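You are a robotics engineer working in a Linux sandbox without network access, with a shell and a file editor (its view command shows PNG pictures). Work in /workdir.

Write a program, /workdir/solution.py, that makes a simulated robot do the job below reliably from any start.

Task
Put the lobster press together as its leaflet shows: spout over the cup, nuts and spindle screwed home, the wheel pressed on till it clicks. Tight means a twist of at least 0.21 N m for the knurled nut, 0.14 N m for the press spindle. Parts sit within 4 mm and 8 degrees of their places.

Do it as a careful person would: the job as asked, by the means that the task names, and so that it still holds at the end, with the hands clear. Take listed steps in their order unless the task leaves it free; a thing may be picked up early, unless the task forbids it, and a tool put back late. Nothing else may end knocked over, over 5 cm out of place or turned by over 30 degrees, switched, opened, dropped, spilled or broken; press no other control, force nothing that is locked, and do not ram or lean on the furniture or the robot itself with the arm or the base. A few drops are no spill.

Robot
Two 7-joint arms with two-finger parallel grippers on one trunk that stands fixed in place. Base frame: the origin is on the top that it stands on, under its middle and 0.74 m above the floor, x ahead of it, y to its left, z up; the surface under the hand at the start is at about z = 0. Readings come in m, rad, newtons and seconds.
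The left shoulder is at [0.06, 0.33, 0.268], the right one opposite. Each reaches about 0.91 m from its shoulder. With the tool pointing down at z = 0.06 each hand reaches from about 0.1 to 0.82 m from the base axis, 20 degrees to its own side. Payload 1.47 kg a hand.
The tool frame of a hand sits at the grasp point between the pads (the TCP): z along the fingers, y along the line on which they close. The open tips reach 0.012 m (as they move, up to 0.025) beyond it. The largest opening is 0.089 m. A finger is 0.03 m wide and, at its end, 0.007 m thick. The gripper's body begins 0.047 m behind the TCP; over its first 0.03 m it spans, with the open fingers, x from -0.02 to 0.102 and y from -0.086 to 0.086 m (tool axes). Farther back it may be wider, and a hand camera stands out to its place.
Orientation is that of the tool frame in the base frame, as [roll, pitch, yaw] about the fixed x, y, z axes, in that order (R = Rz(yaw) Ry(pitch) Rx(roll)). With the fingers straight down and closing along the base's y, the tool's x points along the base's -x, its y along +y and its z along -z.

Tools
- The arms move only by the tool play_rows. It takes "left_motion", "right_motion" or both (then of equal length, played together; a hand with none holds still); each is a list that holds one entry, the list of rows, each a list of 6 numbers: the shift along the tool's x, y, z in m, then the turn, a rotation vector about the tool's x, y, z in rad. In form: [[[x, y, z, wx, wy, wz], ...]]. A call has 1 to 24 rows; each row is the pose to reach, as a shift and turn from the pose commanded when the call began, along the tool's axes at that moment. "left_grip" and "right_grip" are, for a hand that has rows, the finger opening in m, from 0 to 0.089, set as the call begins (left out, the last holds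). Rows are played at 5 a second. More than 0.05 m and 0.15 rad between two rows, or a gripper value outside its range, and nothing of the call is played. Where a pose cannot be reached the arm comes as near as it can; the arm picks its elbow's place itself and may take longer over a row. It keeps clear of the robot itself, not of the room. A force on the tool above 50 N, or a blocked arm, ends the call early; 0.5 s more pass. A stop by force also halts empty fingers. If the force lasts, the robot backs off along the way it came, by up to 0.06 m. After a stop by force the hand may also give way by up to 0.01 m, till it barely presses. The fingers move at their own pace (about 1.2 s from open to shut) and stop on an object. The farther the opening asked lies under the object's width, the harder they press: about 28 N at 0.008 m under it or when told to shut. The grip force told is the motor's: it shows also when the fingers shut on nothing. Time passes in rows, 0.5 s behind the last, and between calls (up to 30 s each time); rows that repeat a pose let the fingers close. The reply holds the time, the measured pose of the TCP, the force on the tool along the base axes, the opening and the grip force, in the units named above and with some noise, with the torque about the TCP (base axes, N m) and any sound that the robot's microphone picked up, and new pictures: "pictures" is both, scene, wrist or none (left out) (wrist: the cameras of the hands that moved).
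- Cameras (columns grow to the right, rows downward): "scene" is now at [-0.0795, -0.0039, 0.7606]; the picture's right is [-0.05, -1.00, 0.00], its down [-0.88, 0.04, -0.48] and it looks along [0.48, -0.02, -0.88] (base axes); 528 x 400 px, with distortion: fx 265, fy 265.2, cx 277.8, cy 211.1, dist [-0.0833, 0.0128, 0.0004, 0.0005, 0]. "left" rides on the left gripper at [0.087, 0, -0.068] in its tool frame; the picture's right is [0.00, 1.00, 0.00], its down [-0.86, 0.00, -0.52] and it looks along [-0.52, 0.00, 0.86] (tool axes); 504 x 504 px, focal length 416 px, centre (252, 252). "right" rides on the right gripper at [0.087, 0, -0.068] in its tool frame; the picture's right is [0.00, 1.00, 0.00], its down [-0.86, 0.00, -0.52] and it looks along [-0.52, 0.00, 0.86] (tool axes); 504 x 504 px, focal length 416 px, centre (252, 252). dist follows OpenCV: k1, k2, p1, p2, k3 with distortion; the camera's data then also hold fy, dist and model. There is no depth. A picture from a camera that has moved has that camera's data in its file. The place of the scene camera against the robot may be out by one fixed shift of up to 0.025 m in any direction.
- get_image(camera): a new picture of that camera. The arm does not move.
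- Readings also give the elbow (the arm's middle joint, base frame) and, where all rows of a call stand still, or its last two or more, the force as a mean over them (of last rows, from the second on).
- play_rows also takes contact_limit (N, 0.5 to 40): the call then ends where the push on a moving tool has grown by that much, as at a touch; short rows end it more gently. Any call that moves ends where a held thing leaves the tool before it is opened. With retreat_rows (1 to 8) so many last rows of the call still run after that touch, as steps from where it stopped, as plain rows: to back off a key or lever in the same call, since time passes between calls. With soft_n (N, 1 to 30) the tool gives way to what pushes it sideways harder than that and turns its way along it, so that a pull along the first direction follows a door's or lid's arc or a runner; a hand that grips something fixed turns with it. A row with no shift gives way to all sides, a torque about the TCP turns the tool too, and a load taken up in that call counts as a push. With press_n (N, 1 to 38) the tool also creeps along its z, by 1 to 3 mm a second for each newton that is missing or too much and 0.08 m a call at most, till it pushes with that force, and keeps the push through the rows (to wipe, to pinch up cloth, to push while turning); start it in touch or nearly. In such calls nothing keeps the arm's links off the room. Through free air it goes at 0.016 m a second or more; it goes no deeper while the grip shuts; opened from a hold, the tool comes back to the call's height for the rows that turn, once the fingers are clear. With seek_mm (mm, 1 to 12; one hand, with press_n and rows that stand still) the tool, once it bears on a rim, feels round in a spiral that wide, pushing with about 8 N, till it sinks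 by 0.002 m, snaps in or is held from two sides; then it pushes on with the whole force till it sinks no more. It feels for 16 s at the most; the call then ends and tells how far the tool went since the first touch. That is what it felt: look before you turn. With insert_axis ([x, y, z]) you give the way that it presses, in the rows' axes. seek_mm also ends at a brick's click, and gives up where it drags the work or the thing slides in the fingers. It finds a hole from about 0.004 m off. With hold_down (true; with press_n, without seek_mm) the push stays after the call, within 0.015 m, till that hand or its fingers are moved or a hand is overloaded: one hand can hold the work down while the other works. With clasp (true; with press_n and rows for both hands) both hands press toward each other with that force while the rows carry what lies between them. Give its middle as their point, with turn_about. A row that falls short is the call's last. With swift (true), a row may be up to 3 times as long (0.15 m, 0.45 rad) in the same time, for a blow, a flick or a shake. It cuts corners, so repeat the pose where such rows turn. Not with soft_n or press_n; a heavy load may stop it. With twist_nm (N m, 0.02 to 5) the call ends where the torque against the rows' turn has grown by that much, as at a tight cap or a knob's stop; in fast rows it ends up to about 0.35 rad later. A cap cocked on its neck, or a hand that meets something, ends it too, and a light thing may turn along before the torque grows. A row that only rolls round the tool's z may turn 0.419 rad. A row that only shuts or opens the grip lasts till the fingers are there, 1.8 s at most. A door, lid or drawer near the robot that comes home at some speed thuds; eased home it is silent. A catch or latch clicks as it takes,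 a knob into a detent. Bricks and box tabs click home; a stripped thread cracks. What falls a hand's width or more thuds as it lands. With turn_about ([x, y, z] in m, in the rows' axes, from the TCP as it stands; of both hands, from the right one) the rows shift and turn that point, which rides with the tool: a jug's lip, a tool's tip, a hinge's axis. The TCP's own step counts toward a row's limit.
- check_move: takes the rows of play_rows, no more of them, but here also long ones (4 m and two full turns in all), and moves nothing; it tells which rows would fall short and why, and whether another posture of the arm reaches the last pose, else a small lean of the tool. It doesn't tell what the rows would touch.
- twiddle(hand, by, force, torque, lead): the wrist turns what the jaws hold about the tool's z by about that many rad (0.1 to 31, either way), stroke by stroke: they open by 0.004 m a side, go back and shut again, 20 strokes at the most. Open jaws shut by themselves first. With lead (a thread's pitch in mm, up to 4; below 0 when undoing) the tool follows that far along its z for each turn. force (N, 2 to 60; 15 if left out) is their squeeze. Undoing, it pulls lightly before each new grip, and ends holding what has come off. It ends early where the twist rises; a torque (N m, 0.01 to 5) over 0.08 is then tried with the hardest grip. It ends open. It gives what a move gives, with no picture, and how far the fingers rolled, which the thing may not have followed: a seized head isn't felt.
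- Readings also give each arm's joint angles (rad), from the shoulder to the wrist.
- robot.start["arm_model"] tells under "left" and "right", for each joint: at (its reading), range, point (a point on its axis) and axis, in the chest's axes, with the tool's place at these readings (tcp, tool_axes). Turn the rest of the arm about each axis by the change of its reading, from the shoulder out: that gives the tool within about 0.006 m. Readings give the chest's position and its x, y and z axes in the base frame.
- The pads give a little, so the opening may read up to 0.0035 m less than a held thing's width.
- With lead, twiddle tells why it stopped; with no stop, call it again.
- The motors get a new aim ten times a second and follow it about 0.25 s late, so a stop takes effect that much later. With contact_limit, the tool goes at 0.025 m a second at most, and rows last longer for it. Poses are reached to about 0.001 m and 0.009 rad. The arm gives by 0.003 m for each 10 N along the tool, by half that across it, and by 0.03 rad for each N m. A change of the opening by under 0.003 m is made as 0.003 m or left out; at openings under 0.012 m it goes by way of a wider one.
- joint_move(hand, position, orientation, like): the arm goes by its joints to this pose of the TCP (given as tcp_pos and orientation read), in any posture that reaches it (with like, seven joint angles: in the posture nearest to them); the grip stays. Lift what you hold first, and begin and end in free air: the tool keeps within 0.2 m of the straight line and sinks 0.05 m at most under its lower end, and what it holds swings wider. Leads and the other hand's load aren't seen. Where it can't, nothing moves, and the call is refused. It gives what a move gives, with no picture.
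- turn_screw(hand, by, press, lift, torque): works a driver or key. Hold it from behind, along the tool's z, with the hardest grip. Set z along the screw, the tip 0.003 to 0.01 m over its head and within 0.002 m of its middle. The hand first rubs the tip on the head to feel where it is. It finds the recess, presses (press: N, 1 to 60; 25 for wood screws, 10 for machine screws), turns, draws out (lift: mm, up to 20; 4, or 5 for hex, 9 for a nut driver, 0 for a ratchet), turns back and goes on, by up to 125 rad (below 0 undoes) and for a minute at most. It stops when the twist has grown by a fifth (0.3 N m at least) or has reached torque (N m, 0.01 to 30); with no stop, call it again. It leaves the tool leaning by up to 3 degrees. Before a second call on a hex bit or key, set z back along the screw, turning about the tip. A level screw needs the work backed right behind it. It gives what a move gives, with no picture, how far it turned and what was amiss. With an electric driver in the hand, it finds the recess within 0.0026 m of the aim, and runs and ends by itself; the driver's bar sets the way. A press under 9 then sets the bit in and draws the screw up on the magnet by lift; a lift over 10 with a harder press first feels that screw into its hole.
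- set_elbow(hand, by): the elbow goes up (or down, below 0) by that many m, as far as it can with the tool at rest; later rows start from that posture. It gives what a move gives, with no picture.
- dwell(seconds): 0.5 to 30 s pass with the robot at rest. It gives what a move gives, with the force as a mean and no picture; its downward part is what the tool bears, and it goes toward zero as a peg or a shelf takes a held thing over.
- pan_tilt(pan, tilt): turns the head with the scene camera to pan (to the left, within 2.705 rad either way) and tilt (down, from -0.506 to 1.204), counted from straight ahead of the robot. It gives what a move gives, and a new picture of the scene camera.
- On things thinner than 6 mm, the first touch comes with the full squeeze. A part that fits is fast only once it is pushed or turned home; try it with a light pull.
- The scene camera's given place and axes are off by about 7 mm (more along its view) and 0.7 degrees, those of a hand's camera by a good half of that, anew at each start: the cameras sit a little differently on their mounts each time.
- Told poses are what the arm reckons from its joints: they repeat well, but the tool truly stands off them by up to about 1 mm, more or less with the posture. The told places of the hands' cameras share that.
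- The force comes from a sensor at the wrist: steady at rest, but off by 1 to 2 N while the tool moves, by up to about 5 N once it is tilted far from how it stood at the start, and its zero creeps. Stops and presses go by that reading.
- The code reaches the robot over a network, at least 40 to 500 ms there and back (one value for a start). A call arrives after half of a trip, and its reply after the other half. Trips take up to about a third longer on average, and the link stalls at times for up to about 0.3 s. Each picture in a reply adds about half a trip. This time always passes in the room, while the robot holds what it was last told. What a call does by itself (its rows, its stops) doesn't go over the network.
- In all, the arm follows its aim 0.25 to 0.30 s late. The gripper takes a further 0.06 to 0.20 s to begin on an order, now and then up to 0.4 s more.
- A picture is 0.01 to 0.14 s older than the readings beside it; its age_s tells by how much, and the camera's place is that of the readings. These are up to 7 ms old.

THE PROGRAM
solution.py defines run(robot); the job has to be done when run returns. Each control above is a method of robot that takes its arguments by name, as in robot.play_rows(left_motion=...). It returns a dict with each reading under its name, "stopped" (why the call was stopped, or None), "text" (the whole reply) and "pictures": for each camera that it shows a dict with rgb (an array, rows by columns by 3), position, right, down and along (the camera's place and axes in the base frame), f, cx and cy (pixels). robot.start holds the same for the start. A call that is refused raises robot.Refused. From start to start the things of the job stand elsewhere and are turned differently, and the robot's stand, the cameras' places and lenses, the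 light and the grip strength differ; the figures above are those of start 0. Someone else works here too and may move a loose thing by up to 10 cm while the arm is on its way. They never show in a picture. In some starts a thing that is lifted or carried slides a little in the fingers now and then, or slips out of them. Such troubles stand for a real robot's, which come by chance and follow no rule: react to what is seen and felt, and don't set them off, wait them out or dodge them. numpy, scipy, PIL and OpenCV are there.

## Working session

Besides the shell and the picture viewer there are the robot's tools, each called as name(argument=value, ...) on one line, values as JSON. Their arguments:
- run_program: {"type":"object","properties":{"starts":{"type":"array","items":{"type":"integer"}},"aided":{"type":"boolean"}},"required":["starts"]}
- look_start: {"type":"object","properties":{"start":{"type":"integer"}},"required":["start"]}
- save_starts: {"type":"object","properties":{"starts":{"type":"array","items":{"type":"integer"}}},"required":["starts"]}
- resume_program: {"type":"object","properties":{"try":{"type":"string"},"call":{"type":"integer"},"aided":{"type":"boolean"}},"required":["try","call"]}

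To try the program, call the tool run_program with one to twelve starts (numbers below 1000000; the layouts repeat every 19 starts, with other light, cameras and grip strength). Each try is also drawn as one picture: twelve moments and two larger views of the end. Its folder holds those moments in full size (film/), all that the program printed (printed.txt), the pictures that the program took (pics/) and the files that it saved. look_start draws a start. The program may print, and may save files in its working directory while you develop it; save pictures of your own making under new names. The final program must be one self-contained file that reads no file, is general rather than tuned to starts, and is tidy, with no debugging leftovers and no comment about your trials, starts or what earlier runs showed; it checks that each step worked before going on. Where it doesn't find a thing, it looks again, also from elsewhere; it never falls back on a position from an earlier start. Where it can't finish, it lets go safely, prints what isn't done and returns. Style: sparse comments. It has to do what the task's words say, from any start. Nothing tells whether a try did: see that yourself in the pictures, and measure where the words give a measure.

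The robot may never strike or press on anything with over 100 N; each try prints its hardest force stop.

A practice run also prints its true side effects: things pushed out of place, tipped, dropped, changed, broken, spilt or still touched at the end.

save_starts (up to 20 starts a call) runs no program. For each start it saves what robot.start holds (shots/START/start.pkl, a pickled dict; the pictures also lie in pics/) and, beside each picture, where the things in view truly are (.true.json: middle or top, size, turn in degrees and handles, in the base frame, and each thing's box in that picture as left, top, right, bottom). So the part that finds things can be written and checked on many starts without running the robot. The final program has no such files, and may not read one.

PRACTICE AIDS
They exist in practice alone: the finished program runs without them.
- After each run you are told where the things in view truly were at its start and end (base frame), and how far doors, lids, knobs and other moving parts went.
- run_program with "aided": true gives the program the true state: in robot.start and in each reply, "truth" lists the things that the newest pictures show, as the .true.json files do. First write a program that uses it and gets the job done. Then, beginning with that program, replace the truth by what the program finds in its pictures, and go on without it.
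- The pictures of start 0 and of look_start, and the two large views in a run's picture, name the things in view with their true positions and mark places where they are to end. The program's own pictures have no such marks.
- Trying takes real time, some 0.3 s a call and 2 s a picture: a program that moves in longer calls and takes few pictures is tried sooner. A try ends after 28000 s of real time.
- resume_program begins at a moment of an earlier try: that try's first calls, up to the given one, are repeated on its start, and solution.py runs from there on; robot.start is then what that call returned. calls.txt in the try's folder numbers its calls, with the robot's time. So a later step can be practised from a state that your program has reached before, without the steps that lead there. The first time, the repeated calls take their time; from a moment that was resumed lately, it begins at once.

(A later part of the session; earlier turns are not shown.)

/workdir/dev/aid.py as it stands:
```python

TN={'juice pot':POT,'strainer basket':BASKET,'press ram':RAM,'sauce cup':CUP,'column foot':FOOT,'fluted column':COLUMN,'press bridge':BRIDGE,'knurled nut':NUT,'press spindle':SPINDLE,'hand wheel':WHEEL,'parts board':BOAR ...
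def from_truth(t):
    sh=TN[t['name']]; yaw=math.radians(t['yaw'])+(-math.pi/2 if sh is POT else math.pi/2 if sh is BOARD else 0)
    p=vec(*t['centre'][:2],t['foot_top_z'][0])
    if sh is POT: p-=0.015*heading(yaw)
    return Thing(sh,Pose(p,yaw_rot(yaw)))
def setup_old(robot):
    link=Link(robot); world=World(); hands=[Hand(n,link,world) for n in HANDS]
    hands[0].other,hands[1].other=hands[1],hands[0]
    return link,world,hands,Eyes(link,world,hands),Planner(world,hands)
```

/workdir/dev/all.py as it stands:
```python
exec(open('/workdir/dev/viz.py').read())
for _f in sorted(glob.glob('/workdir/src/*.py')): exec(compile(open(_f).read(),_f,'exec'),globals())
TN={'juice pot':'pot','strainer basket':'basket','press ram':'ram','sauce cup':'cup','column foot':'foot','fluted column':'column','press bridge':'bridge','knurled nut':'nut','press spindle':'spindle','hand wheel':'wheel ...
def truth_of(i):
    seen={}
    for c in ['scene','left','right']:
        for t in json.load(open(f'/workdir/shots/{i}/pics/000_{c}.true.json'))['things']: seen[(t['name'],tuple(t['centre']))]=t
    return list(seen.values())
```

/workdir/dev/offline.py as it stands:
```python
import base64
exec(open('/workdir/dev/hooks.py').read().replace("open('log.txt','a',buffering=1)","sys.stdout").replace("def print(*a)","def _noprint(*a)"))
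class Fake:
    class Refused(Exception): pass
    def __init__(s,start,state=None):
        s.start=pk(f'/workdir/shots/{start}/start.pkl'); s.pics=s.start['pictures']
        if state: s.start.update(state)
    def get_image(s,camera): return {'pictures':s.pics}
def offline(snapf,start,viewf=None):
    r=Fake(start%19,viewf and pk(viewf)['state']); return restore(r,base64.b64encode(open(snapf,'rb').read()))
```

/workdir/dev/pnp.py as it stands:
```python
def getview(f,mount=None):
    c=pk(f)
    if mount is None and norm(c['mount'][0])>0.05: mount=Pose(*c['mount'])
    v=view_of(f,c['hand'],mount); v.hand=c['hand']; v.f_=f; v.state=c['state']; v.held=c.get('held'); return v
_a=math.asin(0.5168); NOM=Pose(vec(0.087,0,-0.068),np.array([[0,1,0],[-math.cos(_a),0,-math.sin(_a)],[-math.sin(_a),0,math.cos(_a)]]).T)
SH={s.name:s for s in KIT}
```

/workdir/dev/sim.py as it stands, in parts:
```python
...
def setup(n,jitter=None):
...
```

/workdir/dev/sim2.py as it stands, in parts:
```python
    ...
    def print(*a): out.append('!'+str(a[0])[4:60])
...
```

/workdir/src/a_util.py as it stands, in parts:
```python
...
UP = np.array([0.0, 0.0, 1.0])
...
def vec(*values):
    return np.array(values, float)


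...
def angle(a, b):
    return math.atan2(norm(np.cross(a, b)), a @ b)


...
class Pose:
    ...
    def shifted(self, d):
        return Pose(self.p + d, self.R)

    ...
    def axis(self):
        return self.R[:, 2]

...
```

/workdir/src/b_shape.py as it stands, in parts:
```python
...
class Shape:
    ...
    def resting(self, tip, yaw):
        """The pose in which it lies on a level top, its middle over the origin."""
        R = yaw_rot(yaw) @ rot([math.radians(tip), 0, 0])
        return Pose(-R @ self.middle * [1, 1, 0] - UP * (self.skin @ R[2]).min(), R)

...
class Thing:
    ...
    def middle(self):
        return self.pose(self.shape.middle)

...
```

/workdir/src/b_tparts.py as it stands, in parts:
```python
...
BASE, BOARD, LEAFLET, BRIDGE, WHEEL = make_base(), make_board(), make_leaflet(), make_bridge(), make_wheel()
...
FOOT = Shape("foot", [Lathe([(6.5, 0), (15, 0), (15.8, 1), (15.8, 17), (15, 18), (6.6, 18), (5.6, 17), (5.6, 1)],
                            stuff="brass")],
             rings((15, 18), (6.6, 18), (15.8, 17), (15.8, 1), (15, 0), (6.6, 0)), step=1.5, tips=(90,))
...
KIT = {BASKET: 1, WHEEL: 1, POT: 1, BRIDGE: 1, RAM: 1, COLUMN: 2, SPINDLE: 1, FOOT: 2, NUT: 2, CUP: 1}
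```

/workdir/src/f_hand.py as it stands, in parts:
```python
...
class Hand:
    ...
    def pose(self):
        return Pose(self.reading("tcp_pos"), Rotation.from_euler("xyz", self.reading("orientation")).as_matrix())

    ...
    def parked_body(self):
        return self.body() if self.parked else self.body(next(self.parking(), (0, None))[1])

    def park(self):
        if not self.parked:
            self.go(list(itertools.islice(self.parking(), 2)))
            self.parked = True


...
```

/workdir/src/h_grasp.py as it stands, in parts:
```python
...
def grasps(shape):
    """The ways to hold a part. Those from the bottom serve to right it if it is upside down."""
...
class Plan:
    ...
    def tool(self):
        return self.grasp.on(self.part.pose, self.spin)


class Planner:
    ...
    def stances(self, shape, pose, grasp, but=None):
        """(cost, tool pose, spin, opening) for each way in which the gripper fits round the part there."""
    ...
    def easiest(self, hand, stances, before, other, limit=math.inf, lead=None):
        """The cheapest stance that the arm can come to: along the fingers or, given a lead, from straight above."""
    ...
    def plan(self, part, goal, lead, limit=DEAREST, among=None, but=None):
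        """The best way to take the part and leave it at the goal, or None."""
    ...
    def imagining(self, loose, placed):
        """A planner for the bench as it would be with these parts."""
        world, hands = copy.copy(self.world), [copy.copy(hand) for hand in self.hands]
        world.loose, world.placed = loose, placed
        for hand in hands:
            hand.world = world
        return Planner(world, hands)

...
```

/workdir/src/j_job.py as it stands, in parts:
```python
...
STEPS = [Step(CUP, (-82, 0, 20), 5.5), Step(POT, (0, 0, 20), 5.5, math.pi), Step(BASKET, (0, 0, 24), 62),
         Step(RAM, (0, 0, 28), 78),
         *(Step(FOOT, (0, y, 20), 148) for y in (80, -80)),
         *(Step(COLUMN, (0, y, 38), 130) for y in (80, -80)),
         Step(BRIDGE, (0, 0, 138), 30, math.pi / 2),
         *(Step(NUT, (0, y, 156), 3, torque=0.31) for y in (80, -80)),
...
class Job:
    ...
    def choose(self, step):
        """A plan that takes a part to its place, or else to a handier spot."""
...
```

```bash
cd /workdir && sed -n 130,371p src/f_hand.py; sed -n 186,232p runs/037_start126/calls.txt | tr '\n' ';'
```

```text
                way.append(dense[i])
            way.reverse()
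        return way[::-1]

    def find(self, arrivals, rising):
        """How far to rise first, and the postures that then lead to a place above one of the arrivals."""
        starts = self.stem(self.hand.q, 0.0) if rising else [(0.0, 0.0, self.hand.q)]
        goals = [end for cost, q in arrivals for end in self.stem(q, 0.4 * cost)]
        pairs = sorted(itertools.product(starts, goals),
                       key=lambda p: p[0][0] + p[1][0] + norm((p[0][2] - p[1][2]) * self.LEVERS))
        self.ends = np.array([end[2] for end in starts + goals])
        for self.poise in (0.1, 0.0):
            self.places, self.allowed = self.arm.tools(self.ends)[0], self.margins(self.ends) - 0.002
            for (_, rise, a), (_, _, b) in pairs[:24]:
                if self.advance(a, b) is b:
                    return rise, [b]
            way = self.explore([end[2] for end in starts], [end[2] for end in goals])
            if way is not None:
                return next(rise for _, rise, q in starts if q is way[0]), way[1:]
        self.hand.dead_ends += [q for _, q in arrivals]
        raise Setback("there is no clear way for the arm")


class Hand:
    def __init__(self, name, link, world):
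        self.name, self.link, self.world = name, link, world
        self.arm = Arm(link.state["arm_model"][name], np.array(link.state["chest position"]))
        self.mount = self.pose.inv() @ told_pose(link.state["pictures"][name])
        self.held = self.other = self.site = self.lens = None
        self.parked, self.pinch, self.dead_ends = False, 0.0, []

    def reading(self, key):
        return np.array(self.link.state[f"{self.name}_{key}"], float)

    @property
    def pose(self):
        return Pose(self.reading("tcp_pos"), Rotation.from_euler("xyz", self.reading("orientation")).as_matrix())

    @property
    def q(self):
        return self.reading("joint angles")

    @property
    def gap(self):
        return float(self.reading("finger_gap"))

    def body(self, q=None):
        q = self.q if q is None else q
        links = Balls(self.arm.balls(q[None]), self.arm.radii)
        return links + self.outline(WIDE, fingers=False).at(self.arm.tool(q))

    def trunk(self):
        return Balls(self.arm.balls(self.q[None])[:, TRUNK_BALLS], self.arm.radii[TRUNK_BALLS])

    def outline(self, gap=None, fingers=True):
        balls = gripper_balls(self.gap if gap is None else gap, fingers)
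        if self.held is None:
            return balls
        dots = self.held.dots[::1 if fingers else 5]
        return balls + Balls(dots, np.zeros(len(dots)))

    def act(self, control, **arguments):
        """Moves the hand; gives the reason if the robot stopped early."""
        self.parked = False
        stopped = self.link.call(control, **arguments).get("stopped")
        if self.held is not None and (self.gap < self.pinch - 0.004 or "left the tool" in (stopped or "")):
            held, self.held = self.held, None
            raise Lost(held.shape, self.pose(held.middle), "slipped out of the fingers")
        return stopped

    def play(self, poses, grip=None, **options):
        if grip is not None:
            options[f"{self.name}_grip"] = float(min(grip, WIDE))
        for i in range(0, len(poses), 24):
            back = self.pose.inv()
            rows = [[float(x) for x in (*d.p, *rotvec(d.R))] for d in (back @ pose for pose in poses[i:i + 24])]
            stopped = self.act("play_rows", **{f"{self.name}_motion": [rows]}, **options)
            if stopped:
                return stopped
        return None

    def move(self, goal, step=0.03, **options):
        stopped = self.play(glide(self.pose, goal, step), **options)
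        return stopped or ("the arm fell short" if self.pose.gap_to(goal)[0] > 0.008 else None)

    def settle(self, goal):
        """Moves to the goal and takes out what is left of the error."""
        for _ in range(3):
            self.move(goal)
            shift, turn = self.pose.gap_to(goal)
            if shift < 0.0006 and turn < 0.006:
                break

    def sink(self, height, step, limit):
        """Goes straight down to a height, or until something pushes back."""
        start = self.pose
        count = max(2, math.ceil((start.p[2] - height) / step))
        return self.play([start.raised((height - start.p[2]) * (i + 1) / count) for i in range(count)], contact_limit=limit)

    def seek(self, force, width):
        return self.play([self.pose] * 4, press_n=force, seek_mm=width, insert_axis=(-UP @ self.pose.R).tolist())

    def lift(self):
        """Takes a load straight up till it is free, or back along the fingers where something overhangs."""
        def room(pose):
            path = self.arm.follow(self.q, [pose])
            return min(self.world.clearance(self.outline().at(pose))[0], self.elbow_room(path)[-1], 0.004 * len(path) - 0.004)

        for pose in sorted((self.pose.raised(0.04), backed(self.pose, 0.04)), key=lambda p: -room(p)):
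            if not self.move(pose, step=0.012):
                break
        for _ in range(4):
            if self.world.base.distance(self.pose(self.held.dots)).min() < 0.004:
                self.move(self.pose.raised(0.04), step=0.012)

    def relax(self):
        """Gives way to the sideways force on the tool."""
        self.link.call("dwell", seconds=0.5)
        push = self.reading("contact_force") * [1, 1, 0]
        self.move(self.pose.shifted(np.clip(0.00015 * push, -0.002, 0.002) + 0.001 * UP))

    def grip(self, gap):
        self.play([self.pose], grip=gap)

    def look(self):
        picture = self.link.call("get_image", camera=self.name)["pictures"][self.name]
        view = View(picture, self.pose @ self.mount)
        view.mount_on(self.pose, self.mount, self.gap)
        view.robot = self.other.body() + self.trunk()
        return view

    def elbow_room(self, postures, other=None):
        """The least clearance in each posture: of the links from the room, and of links and hand from the robot."""
        centres, radii, world = self.arm.balls(postures), self.arm.radii, self.world
        links = Balls(centres[:, TRUNK_BALLS.stop:], radii[TRUNK_BALLS.stop:])
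        hand = self.outline(0.06, fingers=False).on(*self.arm.tools(postures))
        limb, end = links + hand, Balls(centres[:, WRIST_BALLS], radii[WRIST_BALLS]) + hand
        own = norm(end.centres[:, :, None] - centres[:, None, :13]) - radii[:13] - end.radii[:, None]
        return np.min([world.clearance(links), links.lowest() - 0.02, own.min((1, 2)) - 0.018,
                       (world.walls(centres[:, 4:9] + UP) - radii[4:9]).min(1) + 0.005 - 0.5 * world.doubt,
                       ((other or self.other.body()).distance(limb.centres) - limb.radii).min(1) - 0.025], 0)

    def postures_for(self, pose, other=None):
        """(cost, posture) for the postures that reach the pose, the roomy and relaxed ones first."""
        postures = self.arm.postures(pose)
        if not len(postures):
            return []
        room, slack = self.elbow_room(postures, other), self.arm.slack(postures)
        cost = 0.3 * np.abs(postures[:, 2]) + 40 * (0.04 - room) + 3 * np.maximum(0.45 - slack, 0)
        cost += sum(1.5 * (norm(((postures - q) * Router.LEVERS)[:, :4]) < 0.4) for q in self.dead_ends)
        return [(cost[i], postures[i]) for i in np.argsort(cost) if room[i] > 0 and slack[i] > 0.05]

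    def arrivals(self, way, other=None, limit=math.inf, spare=0.0):
        """(cost, posture) for a few postures at the way's first pose from which the hand can go on to its last."""
        back, swings = [pose for a, b in zip(way[::-1], way[-2::-1]) for pose in glide(a, b, 0.05)], []
        for cost, q in self.postures_for(way[-1], other):
            if cost < limit and all(abs(q[2] - swing) > 0.3 for swing in swings):
                path = self.arm.follow(q, back)
                if len(path) > len(back) and min(self.elbow_room(path, other).min(), self.arm.slack(path).min() / 15) > spare:
                    swings.append(q[2])
                    yield cost + waywardness(path), path[-1]

    def strain(self, way, other, limit):
        return next(self.arrivals(way, other, limit, 0.006), (math.inf,))[0]

    def swing_to(self, q):
        """A move by the joints, in pieces that the robot accepts and that stay near the straight line."""
        line, pose = np.linspace(self.q, q, 9), self.arm.tool(q)
        p = self.arm.tools(line)[0]
        if norm(p - np.linspace(p[0], p[-1], 9)).max() > 0.14 or min(p[0, 2], p[-1, 2]) - p[:, 2].min() > 0.03:
            return self.swing_to(line[4]) or self.swing_to(q)
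        try:
            stopped = self.act("joint_move", hand=self.name, position=pose.p.tolist(), like=q.tolist(),
                               orientation=Rotation.from_matrix(pose.R).as_euler("xyz").tolist())
        except Refusal:
            if np.abs(q - line[0]).max() > 0.25:
                return self.swing_to(line[4]) or self.swing_to(q)
            stopped = self.move(pose)
        if stopped:
            back = line[0] - self.q
            self.move(self.arm.tool(self.q + back * min(1, 0.05 / (norm(back * Router.LEVERS) + 1e-6))), step=0.012)
            return stopped
        astray = norm(np.diff(self.arm.balls(np.array([q, self.q])), axis=0)).max() > 0.05
        return "the arm took another posture" if astray else None

    def go(self, arrivals):
        """Takes the arm to one of the arrivals or a little above it; after any trouble by a wider way."""
        trouble, rising = "it is out of reach", True
        for spare in (0.0, 0.01, 0.02) if arrivals else ():
            rise, way = Router(self, spare).find(arrivals, rising)
            trouble = rise and self.move(self.pose.raised(rise), step=0.036)
            rising = not trouble
            for q in way:
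                if not trouble and np.abs(q - self.q).max() > 0.01:
                    trouble = self.swing_to(q)
            if not trouble:
                return
        raise Setback(trouble)

    def travel(self, goal, onward=(), grip=None):
        self.go(list(itertools.islice(self.arrivals([goal, *onward]), 3)))
        if grip is not None and abs(grip - self.gap) > 0.0008:
            if abs(grip - self.gap) < 0.0035:
                self.grip(grip - 0.01)
            self.grip(grip)
        trouble = self.move(goal)
        if trouble:
            raise Setback(trouble)

    def parking(self):
        """(cost, posture) for postures out of the other arm's way."""
        y, side, foot = self.world.base.pose.p[1], self.arm.side, self.arm.foot
        for (out, reach), yaw in itertools.product(((0.42, 0.42), (0.42, 0.34), (0.33, 0.38), (0.27, 0.32)), (1.6, -1.6)):
            aside = max(y + SIDE_WALL + 0.19, side * max(side * y + out, out))
            ahead = math.sqrt(max(reach ** 2 - (aside - foot[1]) ** 2, 0.2 ** 2))
            pose = Pose((foot[0] + ahead, aside, 0.41), tool_down(side * yaw))
            if self.world.clearance(self.outline().at(pose))[0] > 0.02:
                yield from self.postures_for(pose, self.other.trunk())[:1]

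    def parked_body(self):
        return self.body() if self.parked else self.body(next(self.parking(), (0, None))[1])

    def park(self):
        if not self.parked:
            self.go(list(itertools.islice(self.parking(), 2)))
            self.parked = True


class Link:
    """The robot's controls, with the newest of every reading."""

    def __init__(self, robot):
        self.robot, self.state, self.sounds = robot, dict(robot.start), []

    def call(self, control, **arguments):
        try:
            reply = getattr(self.robot, control)(**arguments)
        except self.robot.Refused as refusal:
            raise Refusal(f"{control} was refused ({refusal})") from refusal
        self.state.update(reply)
        self.sounds.append(str(reply.get("heard", "")))
        return reply
186 408.7 s play_rows;187 408.9 s get_image;188 412.7 s play_rows;189 412.9 s get_image;190 414.9 s play_rows;191 416.7 s play_rows;192 418.2 s play_rows;193 420.5 s play_rows;194 421.7 s play_rows;195 428.3 s joint_move;196 430.4 s play_rows;197 431.5 s play_rows;198 431.7 s get_image;199 434.5 s joint_move;200 435.6 s play_rows;201 435.7 s get_image;202 459.1 s joint_move;203 460.7 s play_rows;204 462.8 s play_rows;205 462.9 s get_image;206 466.6 s play_rows;207 466.8 s get_image;208 468.9 s play_rows;209 470.8 s play_rows;210 472.4 s play_rows;211 474.3 s play_rows;212 475.5 s play_rows;213 478.4 s joint_move;214 481.2 s joint_move;215 483.1 s play_rows;216 483.3 s get_image;217 484.5 s play_rows;218 485.6 s play_rows;219 486.7 s play_rows;220 487.8 s play_rows;221 489.5 s play_rows;222 490.8 s play_rows;223 492.7 s play_rows;224 506.7 s play_rows;225 507.6 s joint_move;226 509.1 s play_rows;227 509.2 s get_image;228 513.0 s play_rows;229 513.1 s get_image;230 515.1 s play_rows;231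 517.1 s play_rows;232 518.5 s play_rows;
```

```bash
cd /workdir && for s in 12 31 50 69 88 107; do for d in runs/0[23]*_start$s; do [ -f $d/log.txt ] && echo $d $(grep -c . $d/printed.txt) $(grep -c "slipped" $d/printed.txt) $(grep -c "foot had" $d/printed.txt); done; done; grep -n "log(\|snap(\|note(" src/j_job.py | head -40; sed -n 1,40p dev/sim2.py
```

```text
runs/021_start12 19 0 0
runs/023_start12 14 0 0
runs/024_start12 1 0 0
runs/028_start69 17 0 0
runs/031_start69 19 2 0
runs/034_start69 5 0 3
runs/034_start88 5 0 3
93:            log("== shove", part.shape.name, hand.name, start.p, end.p, "#", _c[0])
100:                note(hand, "shoved", end)
127:            note(hand, "gripped", plan.tool)
166:        note(hand, "entered", end)
169:            note(hand, "sought", end)
177:            note(hand, "slid", end)
181:            note(hand, "freed", end)
216:        log("== pass", part.pose.p, part.pose.axis, giver.pose.axis, tool.axis, "#", _c[0])
220:        note(taker, "offered", tool)
222:        note(taker, "taken", tool)
279:                log("== early", plan.part.shape.name, plan.hand.name, plan.cost, plan.goal.p, "#", _c[0]); snap(self)
285:        log("==", step.shape.name, hand.name, "cost", plan.cost, "lean", angle(plan.grasp.tool.axis, -UP), direct, "#", _c[0]); snap(self)
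338:            note(hand, "twiddle", Pose(home, hand.pose.R))
359:                note(hand, f"press {force}", tool)
# runs the real Job flow on a kinematic stand-in, with drops and moves: sim2.py layout[.seed[.shape.tip]] ...
import sys; _args=sys.argv[1:]; sys.argv=sys.argv[:1]
exec(open('/workdir/dev/sim.py').read().replace("job.link.call=lambda *a,**k: 1/0","job.link.call=lambda *a,**k: {'pictures':r.pics}"))
note=lambda *a,**k:None
def free_pose(job,shape,tip,near,r0,r1,rng,yaw=None):
    w=job.world; sp=Spotter(w)
    for k in range(400):
        p=near*[1,1,0]+rng.uniform(r0,r1+k*0.0005)*heading(rng.uniform(0,7))
        c=Thing(shape,shape.resting(tip,rng.uniform(0,7)).shifted(p)); f=w.floor(c.dots)
        if np.ptp(f)==0 and f[0]<0.015 and min(h.trunk().distance(c.dots).min() for h in job.hands)>0.01:
            c.pose=c.pose.raised(f[0])
            if min(t.distance(c.dots+0.001*UP).min() for t in w.things() if t.shape is not BOARD)>0.002 and w.board.distance(c.dots+0.002*UP).min()>0: return c
def flow(n,seed=0,dshape=None,dtip=None):
    job,stats=setup(n); w=job.world; out=[]; rng=np.random.default_rng([n,seed]); st=job.link.state; hidden=[]; E=job.eyes
    global print
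    say=_print
    def print(*a): out.append('!'+str(a[0])[4:60])
    def ex(self,*a):
        r=_ex(self,*a)
        if r is None: out.append('<rrt fail>')
        return r
    Router.explore=ex
    call0=job.link.call
    def call(control,**k):
        call0(control,**k)
        if k.get('press_n',0)>15: job.link.sounds.append('click')
        for h in job.hands:
            if k.get(h.name+'_grip')==0.0: st[h.name+'_finger_gap']=width[0]
        return {'stopped':'torque'} if control=='twiddle' else {}
    job.link.call=call; width=[0.0]
    moves=set(rng.choice(13,2)) if seed else set(); drops=set(rng.choice(13,2)) if seed and not dshape else set(); count=[0]; dd=[dshape]
    ap=job.approach
    def approach(plan):
        width[0]=plan.grasp.width; lean=angle(plan.tool.axis,-UP)
        out.append(f"{plan.part.shape.name[:4]} {plan.hand.name[0]}{plan.cost:.1f}"+(f" l{lean:.1f}" if lean>0.01 else '')); ap(plan)
    job.approach=approach
    def confirm(part,view):
        if count[0] in moves:
            moves.discard(count[0]); w.loose.remove(part); c=free_pose(job,part.shape,round(math.degrees(part.tilt)) if part.tilt>1 else 0,part.middle,0.06,0.1,rng); w.loose.append(part); hidden.append(c); return False
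        return True
```

```bash
cd /workdir && grep -h "== foot\|!!" runs/034_start69/log.txt runs/034_start88/log.txt | head -30; ls runs/034_start69/s*.pkl | tr '\n' ' '; sed -n 40,90p dev/sim2.py; cat dev/sim.py | head -60
```

```text
== foot right cost 3.488 lean 0.8 True # 140
== foot right cost 2.954 lean 0.6 False # 168
!! The foot: the foot had to be set down elsewhere first. # 189
== foot right cost 3.152 lean 0.6 False # 189
!! The foot: the foot had to be set down elsewhere first. # 212
== foot left cost 3.068 lean 0.6 False # 212
!! The foot: is no longer where it was. # 222
== foot left cost 3.08 lean 0.6 False # 230
!! The foot: the foot had to be set down elsewhere first. # 252
== foot left cost 5.665 lean 0.8 True # 252
!! The press is put together. # 520
== foot right cost 3.388 lean 0.8 True # 137
== foot right cost 2.955 lean 0.6 False # 164
!! The foot: the foot had to be set down elsewhere first. # 185
== foot right cost 3.139 lean 0.6 False # 185
!! The foot: the foot had to be set down elsewhere first. # 208
== foot left cost 3.086 lean 0.6 False # 208
!! The foot: is no longer where it was. # 218
== foot left cost 2.94 lean 0.6 False # 226
!! The foot: the foot had to be set down elsewhere first. # 248
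== foot left cost 5.723 lean 0.8 True # 248
!! The press is put together. # 511
runs/034_start69/s032.pkl runs/034_start69/s056.pkl runs/034_start69/s086.pkl runs/034_start69/s111.pkl runs/034_start69/s140.pkl runs/034_start69/s168.pkl runs/034_start69/s189.pkl runs/034_start69/s212.pkl runs/034_start69/s230.pkl runs/034_start69/s252.pkl runs/034_start69/s277.pkl runs/034_start69/s303.pkl runs/034_start69/s326.pkl runs/034_start69/s353.pkl runs/034_start69/s396.pkl runs/034_start69/s439.pkl runs/034_start69/s478.pkl         return True
    E.confirm=confirm; E.check_hold=lambda h:None; E.inspect=lambda h,s,p:Thing(s,h.site@p,0.8); Hand.look=lambda s:None
    def search(*a,**k): w.loose+=hidden; hidden.clear()
    E.search=search
    for h in job.hands:
        def lift(h=h):
            Hand.lift(h); count[0]+=1; s=h.held.shape
            if count[0]-1 in drops or dd[0]==s.name:
                dd[0]=None; tip=rng.choice([0,*s.tips]) if dtip is None else int(dtip); p=h.pose(h.held.middle); h.held=None
                c=free_pose(job,s,tip,p,0,0.1,rng); hidden.append(c); raise Lost(s,p,f'DROP{tip} {(w.base.pose.local(c.middle)*1000).round()[:2]}')
        h.lift=lift
    def slide_on(hand,lead,end):
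        if hand.move(end): out.append('SHORT'); return False
        return True
    last=[None]; strokes=job.planner.strokes; shove=job.shove
    def strokes2(part):
        for s in strokes(part): last[0]=s; yield s
    job.planner.strokes=strokes2
    def shove2(part):
        try: shove(part); out.append('NOSHOVE')
        except Lost: part.pose=last[0][3]; out.append('SHOVE'); raise
    job.shove=shove2
    choose=job.choose
    def choose2(step):
        before=list(w.loose)
        try: return choose(step)
        except Lost: hidden.extend(t for t in before if t not in w.loose); raise
    job.choose=choose2
    job.slide_on=slide_on; t00=time.process_time(); res='ok'
    try:
        job.hands[1].park(); job.make_room()
        for step in STEPS:
            t0=time.process_time(); k=len(out); job.carry_out(step); dt=time.process_time()-t0; width[0]=0.0
            if len(out)==k+1 and dt<8 and float(out[-1].split()[1][1:])<4.5: out.pop()
            else: out.append(f'{dt:.0f}s;')
        job.review(); job.withdraw()
    except Hopeless as e: res=f'FAIL {e}'
    o=[x for i,x in enumerate(out) if i<2 or x not in out[max(0,i-2):i]]
    say(n,seed,res,'|',' '.join(o)[-900:],f'| cpu {time.process_time()-t00:.0f}',flush=True); print=say
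    return job
for a in _args:
    a=a.split('.'); job=flow(int(a[0]),*map(int,a[1:2]),*a[2:])
# kinematic dry run of planning and routing from the true layout
exec(open('/workdir/dev/data.py').read())
def first_snap(n):
    for d in sorted(glob.glob('/workdir/runs/0[2-9]*_start*'),reverse=True):
        f=sorted(glob.glob(d+'/s[0-9]*.pkl'))
        if int(d.split('start')[1])%19==n%19 and f and len(pk(f[0])['loose'])==13: return pk(f[0])
def setup(n,jitter=None):
    r=Fake(n); job=Job(r); w=job.world; st=job.link.state; H={h.name:h for h in job.hands}; stats=dict(jm=0,rows=0,rrt=0,len=0.0)
    job.link.call=lambda *a,**k: 1/0
    job.eyes.find_press(); w.doubt=0.0
    def setq(h,q):
        st[h.name+'_joint angles']=q; p=h.arm.tool(q); st[h.name+'_tcp_pos']=p.p; st[h.name+'_orientation']=Rotation.from_matrix(p.R).as_euler('xyz')
    def call(control,**k):
        job.link.sounds.append('')
        if control=='joint_move':
            h=H[k['hand']]; stats['jm']+=1; stats['len']+=norm((h.q-k['like'])*Router.LEVERS); setq(h,np.array(k['like']))
        elif control=='play_rows':
            stats['rows']+=1
            for n,h in H.items():
                if n+'_motion' in k:
                    p=h.pose; path=h.arm.follow(h.q,[p@Pose(r[:3],rot(r[3:])) for r in k[n+'_motion'][0]]); setq(h,path[-1])
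                    if n+'_grip' in k: st[n+'_finger_gap']=k[n+'_grip']
        return {}
    job.link.call=call
    d=first_snap(n)
    if d:
        S={s.name:s for s in [*KIT,BASE,BOARD,LEAFLET]}; T=lambda t:t and Thing(S[t[0]],Pose(*t[1]))
        w.base,w.board,w.leaflet,w.loose=T(d['base']),T(d['board']),T(d['leaflet']),[T(t) for t in d['loose']]
    for t in () if d else truth_of(n):
        if t['name']=='lobster press leaflet': pass
        elif t['name']=='parts board': w.board=from_truth(t)
        else:
            th=from_truth(t)
            if t['tilt']>50: th.pose=th.shape.resting(74,0.3).shifted(vec(*t['centre'][:2],0))
            w.loose.append(th)
    for h in job.hands: h.site=w.base.pose; setq(h,h.q)
    return job,stats
_ex=Router.explore
def dry(n,jitter=0):
    job,stats=setup(n); w=job.world; out=[]; rng=np.random.default_rng(jitter)
    def ex(self,*a):
        t0=time.process_time(); r=_ex(self,*a); out.append(f'<rrt {time.process_time()-t0:.1f}s {r and len(r)}>'); return r
    Router.explore=ex
    if jitter:
        sp=Spotter(w)
        for t in rng.permutation(w.loose)[:6]:
            for _ in range(20):
                c=Thing(t.shape,t.pose.turned(yaw_rot(rng.uniform(-1,1))).shifted(rng.uniform(0.06,0.1)*heading(rng.uniform(0,7))))
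                f=w.floor(c.dots)
                if np.ptp(f)==0 and sp.overlap(c,t)<0.009 and min(h.trunk().distance(c.dots).min() for h in job.hands)>0.02:
                    c.pose=sp.laid_flat(c)
                    if sp.overlap(Thing(c.shape,c.pose.raised(0.012)),t)<-0.003: t.pose=c.pose; break
    def carry(plan,lead):
        h,part=plan.hand,plan.part; h.other.park()
        h.travel(backed(plan.tool,0.11),[backed(plan.tool,0.03),plan.tool],grip=plan.opening)
        s=h.move(backed(plan.tool,0.04)) or h.move(plan.tool)
        if s: out.append('SHORT')
        h.grip(plan.grasp.width); h.held,h.pinch=Thing(part.shape,h.pose.inv()@part.pose),h.gap; w.loose.remove(part); h.lift()
        end=plan.grasp.on(plan.goal,plan.end_spin); h.travel(end.raised(lead+HOVER),[end])
        if h.move(end): out.append('SHORT')
```

```bash
cd /workdir && cat dev/data.py | head -30; cat > tmp/f1.py <<'E'
import sys; _a=sys.argv[1:]; sys.argv=sys.argv[:1]
exec(open('/workdir/dev/sim.py').read())
def load(f,n):
    job,_=setup(n); w=job.world; d=pk(f)
    S={s.name:s for s in [*KIT,BASE,BOARD,LEAFLET]}; T=lambda t:t and Thing(S[t[0]],Pose(*t[1]))
    w.base,w.board,w.leaflet,w.loose,w.placed=T(d['base']),T(d['board']),T(d['leaflet']),[T(t) for t in d['loose']],[T(t) for t in d['placed']]
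    for h in job.hands: h.site=w.base.pose
    for h in job.hands: h.park()
    return job
def gd(g):
    return f"cost {g.cost:.2f} lean {angle(g.tool.axis,-UP):.2f} tcp {(g.tool.p*1000).round(1)} camz {g.tool.R[2,0]:.2f}"
for k in ('168','189','212','252'):
    job=load(f'/workdir/runs/034_start69/s{k}.pkl',12); w=job.world; P=job.planner
    part=[t for t in w.loose if t.shape is FOOT][0]; step=STEPS[5]; goal=w.base.pose@step.rest
    print(k,'foot at',part.middle.round(3),'tilt',round(part.tilt,2),'goal',goal.p.round(3))
    if k=='168':
        for g in grasps(FOOT):
            leaves=P.stances(FOOT,goal,g,part)
            if leaves:
                r=[P.easiest(h,leaves,h.pose,h.other.parked_body(),9,step.lead)[0] for h in job.hands]
                flat=Thing(FOOT,Pose((0.3,0.3,0)))
                print('  ',gd(g),len(leaves),np.round(r,2),'flat takes',len(P.stances(FOOT,flat.pose,g,part)),'side',len(P.stances(FOOT,FOOT.resting(90,0).shifted(vec(0.3,0.3,0)),g,part)))
    p=P.plan(part,goal,step.lead); print('  direct',p and (p.hand.name,round(p.cost,2),gd(p.grasp)))
    p,dr=job.choose(step); print('  choose',dr,p.hand.name,round(p.cost,2),gd(p.grasp),p.goal.p.round(3),round(Thing(FOOT,p.goal).tilt,2))
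E
python tmp/f1.py
```

```text
exec(open('/workdir/dev/all.py').read()); exec(open('/workdir/dev/pnp.py').read()); exec(open('/workdir/dev/offline.py').read()); exec(open('/workdir/dev/aid.py').read())
def dataset(run,snapf=None):
    """job (restored), views, truth dicts"""
    d=f'/workdir/runs/{run}'; n=int(run.split('start')[1])
    job,more=offline(snapf or sorted(glob.glob(d+'/s*.pkl'))[0],n%19); views=[]; truth={}
    H={h.name:h for h in job.hands}
    for f in sorted(glob.glob(d+'/v*.pkl')):
        c=pk(f); h=H[c['hand']]; job.link.state.update(c['state']); job.link.state['pictures']={h.name:c}
        v=View(c,h.pose@h.mount); v.mount_on(h.pose,h.mount,h.gap); v.hand=h.name; v.n=int(f[-7:-4]); v.state=c['state']; v.held=c.get('held'); v.truth=c.get('truth')
        v.robot=h.other.body()+Balls(h.arm.balls(h.q[None])[:,TRUNK_BALLS],h.arm.radii[TRUNK_BALLS]); views.append(v)
        for t in c.get('truth') or []:
            if t['name'] in TN: truth[(t['name'],tuple(t['centre']))]=t
    return job,views,list(truth.values())
def tcentre(t):
    p=vec(*t['centre'])
    if TN[t['name']] is POT: p-=0.015*heading(math.radians(t['yaw'])-math.pi/2)
    return p
SURVEYS=['016_start1','016_start2']+[f'017_start{i}' for i in (24,25,28,31,32,35)]Traceback (most recent call last):
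  File "/workdir/tmp/f1.py", line 13, in <module>
    job=load(f'/workdir/runs/034_start69/s{k}.pkl',12); w=job.world; P=job.planner
  File "/workdir/tmp/f1.py", line 4, in load
    job,_=setup(n); w=job.world; d=pk(f)
          ~~~~~^^^
  File "<string>", line 10, in setup
  File "/workdir/src/g_eyes.py", line 131, in find_press
    reply = self.link.call("pan_tilt", pan=pan, tilt=tilt) if tilt else self.link.call("get_image", camera="scene")
                                                                        ~~~~~~~~~~~~~~^^^^^^^^^^^^^^^^^^^^^^^^^^^^^
  File "<string>", line 9, in <lambda>
ZeroDivisionError: division by zero
```

```bash
cd /workdir && sed -i "s|^exec(open('/workdir/dev/sim.py').read())|exec(open('/workdir/dev/sim.py').read().replace(\"job.link.call=lambda *a,**k: 1/0\",\"job.link.call=lambda *a,**k: {'pictures':r.pics}\"))|" tmp/f1.py && python tmp/f1.py
```

```text
168 foot at [ 0.25  -0.45   0.009] tilt 0.0 goal [ 0.286 -0.076  0.02 ]
   cost 1.76 lean 0.80 tcp [-7.1  0.  29.5] camz -0.72 1 [9 9] flat takes 0 side 0
   cost 2.46 lean 0.80 tcp [-8.9  0.  35.2] camz -0.72 2 [9 9] flat takes 0 side 0
   cost 2.72 lean 0.60 tcp [-12.    0.   31.5] camz -0.56 4 [9 9] flat takes 36 side 0
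   cost 2.96 lean 0.80 tcp [-15.2   0.   28.8] camz -0.72 2 [2.62 4.59] flat takes 0 side 1
  direct None
  choose False right 3.16 cost 2.72 lean 0.60 tcp [-12.    0.   31.5] camz -0.56 [0.141 0.22  0.016] 1.57
189 foot at [0.15  0.22  0.016] tilt 1.57 goal [ 0.286 -0.076  0.02 ]
  direct ('left', np.float64(7.79), 'cost 2.96 lean 0.80 tcp [-15.2   0.   28.8] camz -0.72')
  choose False right 3.41 cost 2.72 lean 0.60 tcp [-12.    0.   31.5] camz -0.56 [0.43 0.28 0.  ] 0.0
212 foot at [0.43  0.28  0.009] tilt 0.0 goal [ 0.286 -0.076  0.02 ]
  direct None
  choose False left 3.15 cost 2.72 lean 0.60 tcp [-12.    0.   31.5] camz -0.56 [0.43  0.389 0.016] 1.57
252 foot at [0.43  0.38  0.016] tilt 1.57 goal [ 0.286 -0.076  0.02 ]
  direct ('left', np.float64(6.01), 'cost 2.96 lean 0.80 tcp [-15.2   0.   28.8] camz -0.72')
  choose False left 3.75 cost 2.72 lean 0.60 tcp [-12.    0.   31.5] camz -0.56 [0.43 0.28 0.  ] 0.0
```

```bash
cd /workdir && python - <<'E'
s=open('tmp/f1.py').read()
open('tmp/fl.py','w').write(s[:s.index("for k in ('168'")])
E
cat > tmp/f2.py <<'E'
exec(open('/workdir/tmp/fl.py').read())
job=load('/workdir/runs/034_start69/s168.pkl',12); w=job.world; P=job.planner
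print([(t.shape.name,t.middle.round(3).tolist()) for t in w.loose]); print('board',w.board.pose.p)
part=[t for t in w.loose if t.shape is FOOT][0]; step=STEPS[5]; goal=w.base.pose@step.rest
for name,Q in (('real',P),('empty',P.imagining([],w.placed))):
    print(name)
    for g in grasps(FOOT):
        leaves=Q.stances(FOOT,goal,g,part)
        if leaves:
            r=[Q.easiest(h,leaves,h.pose,h.other.parked_body(),9,step.lead)[0] for h in Q.hands]
            print('  ',gd(g),[int(round(math.degrees(math.atan2(-s[1].axis[1],-s[1].axis[0])))) for s in leaves],np.round(r,2),'flat',len(P.stances(FOOT,Pose((0.3,0.3,0)),g,part)))
E
python tmp/f2.py; grep -n "def gripper_balls" -A32 src/*.py | cut -d- -f3- ; grep -n "def way_out" -A6 src/*.py; grep -n "def tool_down" -A5 src/*.py
```

```text
[('column', [0.335, -0.17, 0.058]), ('spindle', [0.392, -0.005, 0.029]), ('nut', [0.226, -0.22, 0.02]), ('bridge', [0.169, -0.25, 0.017]), ('nut', [0.058, -0.214, 0.012]), ('column', [0.335, -0.23, 0.058]), ('wheel', [0.375, -0.332, 0.019]), ('foot', [0.25, -0.45, 0.009])]
board [ 0.25482441 -0.24999896 -0.00038326]
real
   cost 1.76 lean 0.80 tcp [-7.1  0.  29.5] camz -0.72 [-160] [9 9] flat 0
   cost 2.46 lean 0.80 tcp [-8.9  0.  35.2] camz -0.72 [-130, -160] [9 9] flat 0
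   cost 2.72 lean 0.60 tcp [-12.    0.   31.5] camz -0.56 [-150, -140, -130, -160] [9 9] flat 36
   cost 2.96 lean 0.80 tcp [-15.2   0.   28.8] camz -0.72 [-160, -170] [2.62 4.59] flat 0
empty
   cost 1.76 lean 0.80 tcp [-7.1  0.  29.5] camz -0.72 [-120, -110, -80, -160, -150, -140, -130, -70, -50, -40, -30, -20] [0.69 1.15] flat 0
   cost 2.46 lean 0.80 tcp [-8.9  0.  35.2] camz -0.72 [-130, -120, -110, -80, -70, -60, -50, -160, -150, -140, -90, -40, -30, -20] [0.3  0.57] flat 0
   cost 2.72 lean 0.60 tcp [-12.    0.   31.5] camz -0.56 [-150, -140, -130, -120, -110, -100, -90, -80, -70, -60, -50, -40, -30, -160, -20] [0.46 0.47] flat 36
   cost 2.96 lean 0.80 tcp [-15.2   0.   28.8] camz -0.72 [-160, -150, -140, -130, -120, -110, -100, -90, -60, -50, -40, -30, -20, -170] [0.93 0.94] flat 0
src/e_world.py:39:def gripper_balls(gap, fingers=True):
    half, tip = gap / 2 / MM, tip_depth(gap) / MM
    out, back = (np.interp(gap, [0, 0.032, 0.089], v) for v in ([54, 68, 88], [-40, -47, -68]))
    side = [(0, out - 10, back - 3, 14), (0, (out + 30) / 2, (back - 93) / 2, 14), (5, 11, -69, 23), (5, 32, -69, 23),
            (3, 22, -100, 35), (0, 17, -130, 40), (-44, 9, -96, 19), (-44, 9, -112, 19), (0, 12, -172, 44)]
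    side += [(x, half + 12, tip - 48, 12) for x in (-5, 5)] + [(0, (half + out) / 2, (tip + back - 51) / 2, 13)]
    if fingers:
        side += [(x, half + 3.25, tip - z, 3.3) for x in (-12.7, -6.3, 0, 6.3, 12.7) for z in (3.3, 9, 16, 24, 33)]
        side += [(x, half + 7.5, tip - z, 6) for x in (-3, 3) for z in (17, 28, 39)]
    side = np.array(side)
    balls = np.vstack([side, side * [1, -1, 1, 1], [(94, 0, -83, 24), (68, 0, -101, 11), (52, 0, -112, 11)]]) * MM
    return Balls(balls[:, :3], balls[:, 3])


class World:
    def __init__(self):
        self.base = self.board = self.leaflet = None
        self.loose, self.placed = [], []
        self.doubt = 0.03

    def things(self, but=None):
        known = [MAST, self.base, self.board, self.leaflet, *self.placed, *self.loose]
        return [t for t in known if t is not None and t is not but]

    def missing(self, shape):
        return KIT[shape] - sum(t.shape is shape for t in self.loose + self.placed)

    def walls(self, points):
        x, y, z = np.moveaxis(self.base.pose.local(points), -1, 0)
        beyond = np.maximum(np.maximum(BENCH_END - y, z - 0.3), 0.14 - points[..., 0])
        return np.minimum(np.minimum(y - SIDE_WALL, BACK_WALL - x), beyond)

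    def floor(self, points):
src/f_hand.py:51:def way_out(tool):
src/f_hand.py-52-    return [tool, backed(tool, 0.03), backed(tool, 0.075)]
src/f_hand.py-53-
src/f_hand.py-54-
src/f_hand.py-55-def waywardness(path):
src/f_hand.py-56-    """The cost of a path on which the arm may swing its elbow out, as it does when folded up with the wrist straight."""
src/f_hand.py-57-    folded = path[:, 3] - 2.8 - 0.17 * np.abs(path[:, 5])
src/a_util.py:104:def tool_down(yaw, lean=0.0):
src/a_util.py-105-    """Fingers down with the camera facing along yaw; lean swings the tips toward that heading."""
src/a_util.py-106-    return yaw_rot(yaw) @ rot([0, -lean, 0]) @ DOWN
src/a_util.py-107-
```

```bash
cd /workdir && cat dev/ed.py dev/all.py && cp -r src tmp/src_bak11 && (python dev/sim2.py 0 1 2 3 4 5 6 7 8 9 > tmp/base_a.txt 2>&1 & python dev/sim2.py 10 11 12 13 14 15 16 17 18 > tmp/base_b.txt 2>&1; wait); cat tmp/base_a.txt tmp/base_b.txt | cut -c1-330
```

```text
def sub(f,a,b,n=1):
    s=open(f).read(); assert s.count(a)>=1,(f,a); open(f,'w').write(s.replace(a,b) if n==0 else s.replace(a,b,n))
def between(f,a,b,new):
    s=open(f).read(); i=s.index(a); j=s.index(b,i) if b else len(s); open(f,'w').write(s[:i]+new+s[j:])
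A,B,T,C,D,W,F,S,G,H,J=['/workdir/src/'+n+'.py' for n in 'a_util b_shape b_tparts c_vision d_kin e_world f_hand f_spot g_eyes h_grasp j_job'.split()]
exec(open('/workdir/dev/viz.py').read())
for _f in sorted(glob.glob('/workdir/src/*.py')): exec(compile(open(_f).read(),_f,'exec'),globals())
TN={'juice pot':'pot','strainer basket':'basket','press ram':'ram','sauce cup':'cup','column foot':'foot','fluted column':'column','press bridge':'bridge','knurled nut':'nut','press spindle':'spindle','hand wheel':'wheel','lobster press leaflet':'leaflet','parts board':'board'}
def truth_of(i):
    seen={}
    for c in ['scene','left','right']:
        for t in json.load(open(f'/workdir/shots/{i}/pics/000_{c}.true.json'))['things']: seen[(t['name'],tuple(t['centre']))]=t
    return list(seen.values())
0 0 ok | whee r0.0 l0.3 !wheel: the wheel had to be set down elsewhere first. whee l0.1 2s; | cpu 20
1 0 ok | whee l0.0 !wheel: the wheel had to be set down elsewhere first. whee r0.1 2s; | cpu 23
2 0 ok | nut r2.1 foot r1.0 !foot: the foot had to be set down elsewhere first. foot r3.3 l0.6 11s; | cpu 35
3 0 ok | whee l0.0 !wheel: the wheel had to be set down elsewhere first. whee r0.2 2s; | cpu 22
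4 0 ok |  | cpu 30
5 0 ok | foot r0.5 l0.3 !foot: the foot had to be set down elsewhere first. foot r3.4 l0.6 11s; whee r0.1 !wheel: the wheel had to be set down elsewhere first. whee l0.2 2s; | cpu 37
6 0 ok | foot r2.3 !foot: the foot had to be set down elsewhere first. foot l3.4 l0.6 11s; | cpu 28
7 0 ok | whee l0.2 l0.3 !wheel: the wheel had to be set down elsewhere first. whee r0.8 2s; | cpu 16
8 0 ok | foot l3.1 l0.3 !foot: the foot had to be set down elsewhere first. foot l3.2 l0.6 10s; whee l0.0 l0.3 !wheel: the wheel had to be set down elsewhere first. whee r0.2 2s; | cpu 37
9 0 ok | foot l5.0 l0.4 | cpu 30
10 0 ok | foot r0.7 !foot: the foot had to be set down elsewhere first. foot l3.5 l0.6 11s; whee l0.1 !wheel: the wheel had to be set down elsewhere first. whee r0.2 2s; | cpu 29
11 0 ok | whee l0.1 !wheel: the wheel had to be set down elsewhere first. whee r0.2 2s; | cpu 28
12 0 ok | foot r3.0 l0.6 !foot: the foot had to be set down elsewhere first. foot r3.1 l1.0 foot l3.1 l0.6 foot l5.7 l0.8 60s; | cpu 90
13 0 ok |  | cpu 30
14 0 ok | whee l0.8 l0.3 !wheel: the wheel had to be set down elsewhere first. whee r0.2 2s; | cpu 24
15 0 ok | whee l0.3 !wheel: the wheel had to be set down elsewhere first. whee r0.2 2s; | cpu 23
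16 0 ok | foot r3.9 l0.3 !foot: the foot had to be set down elsewhere first. foot l3.4 l0.6 10s; | cpu 38
17 0 ok | whee l0.0 !wheel: the wheel had to be set down elsewhere first. whee r0.4 2s; | cpu 28
18 0 ok |  | cpu 18
```

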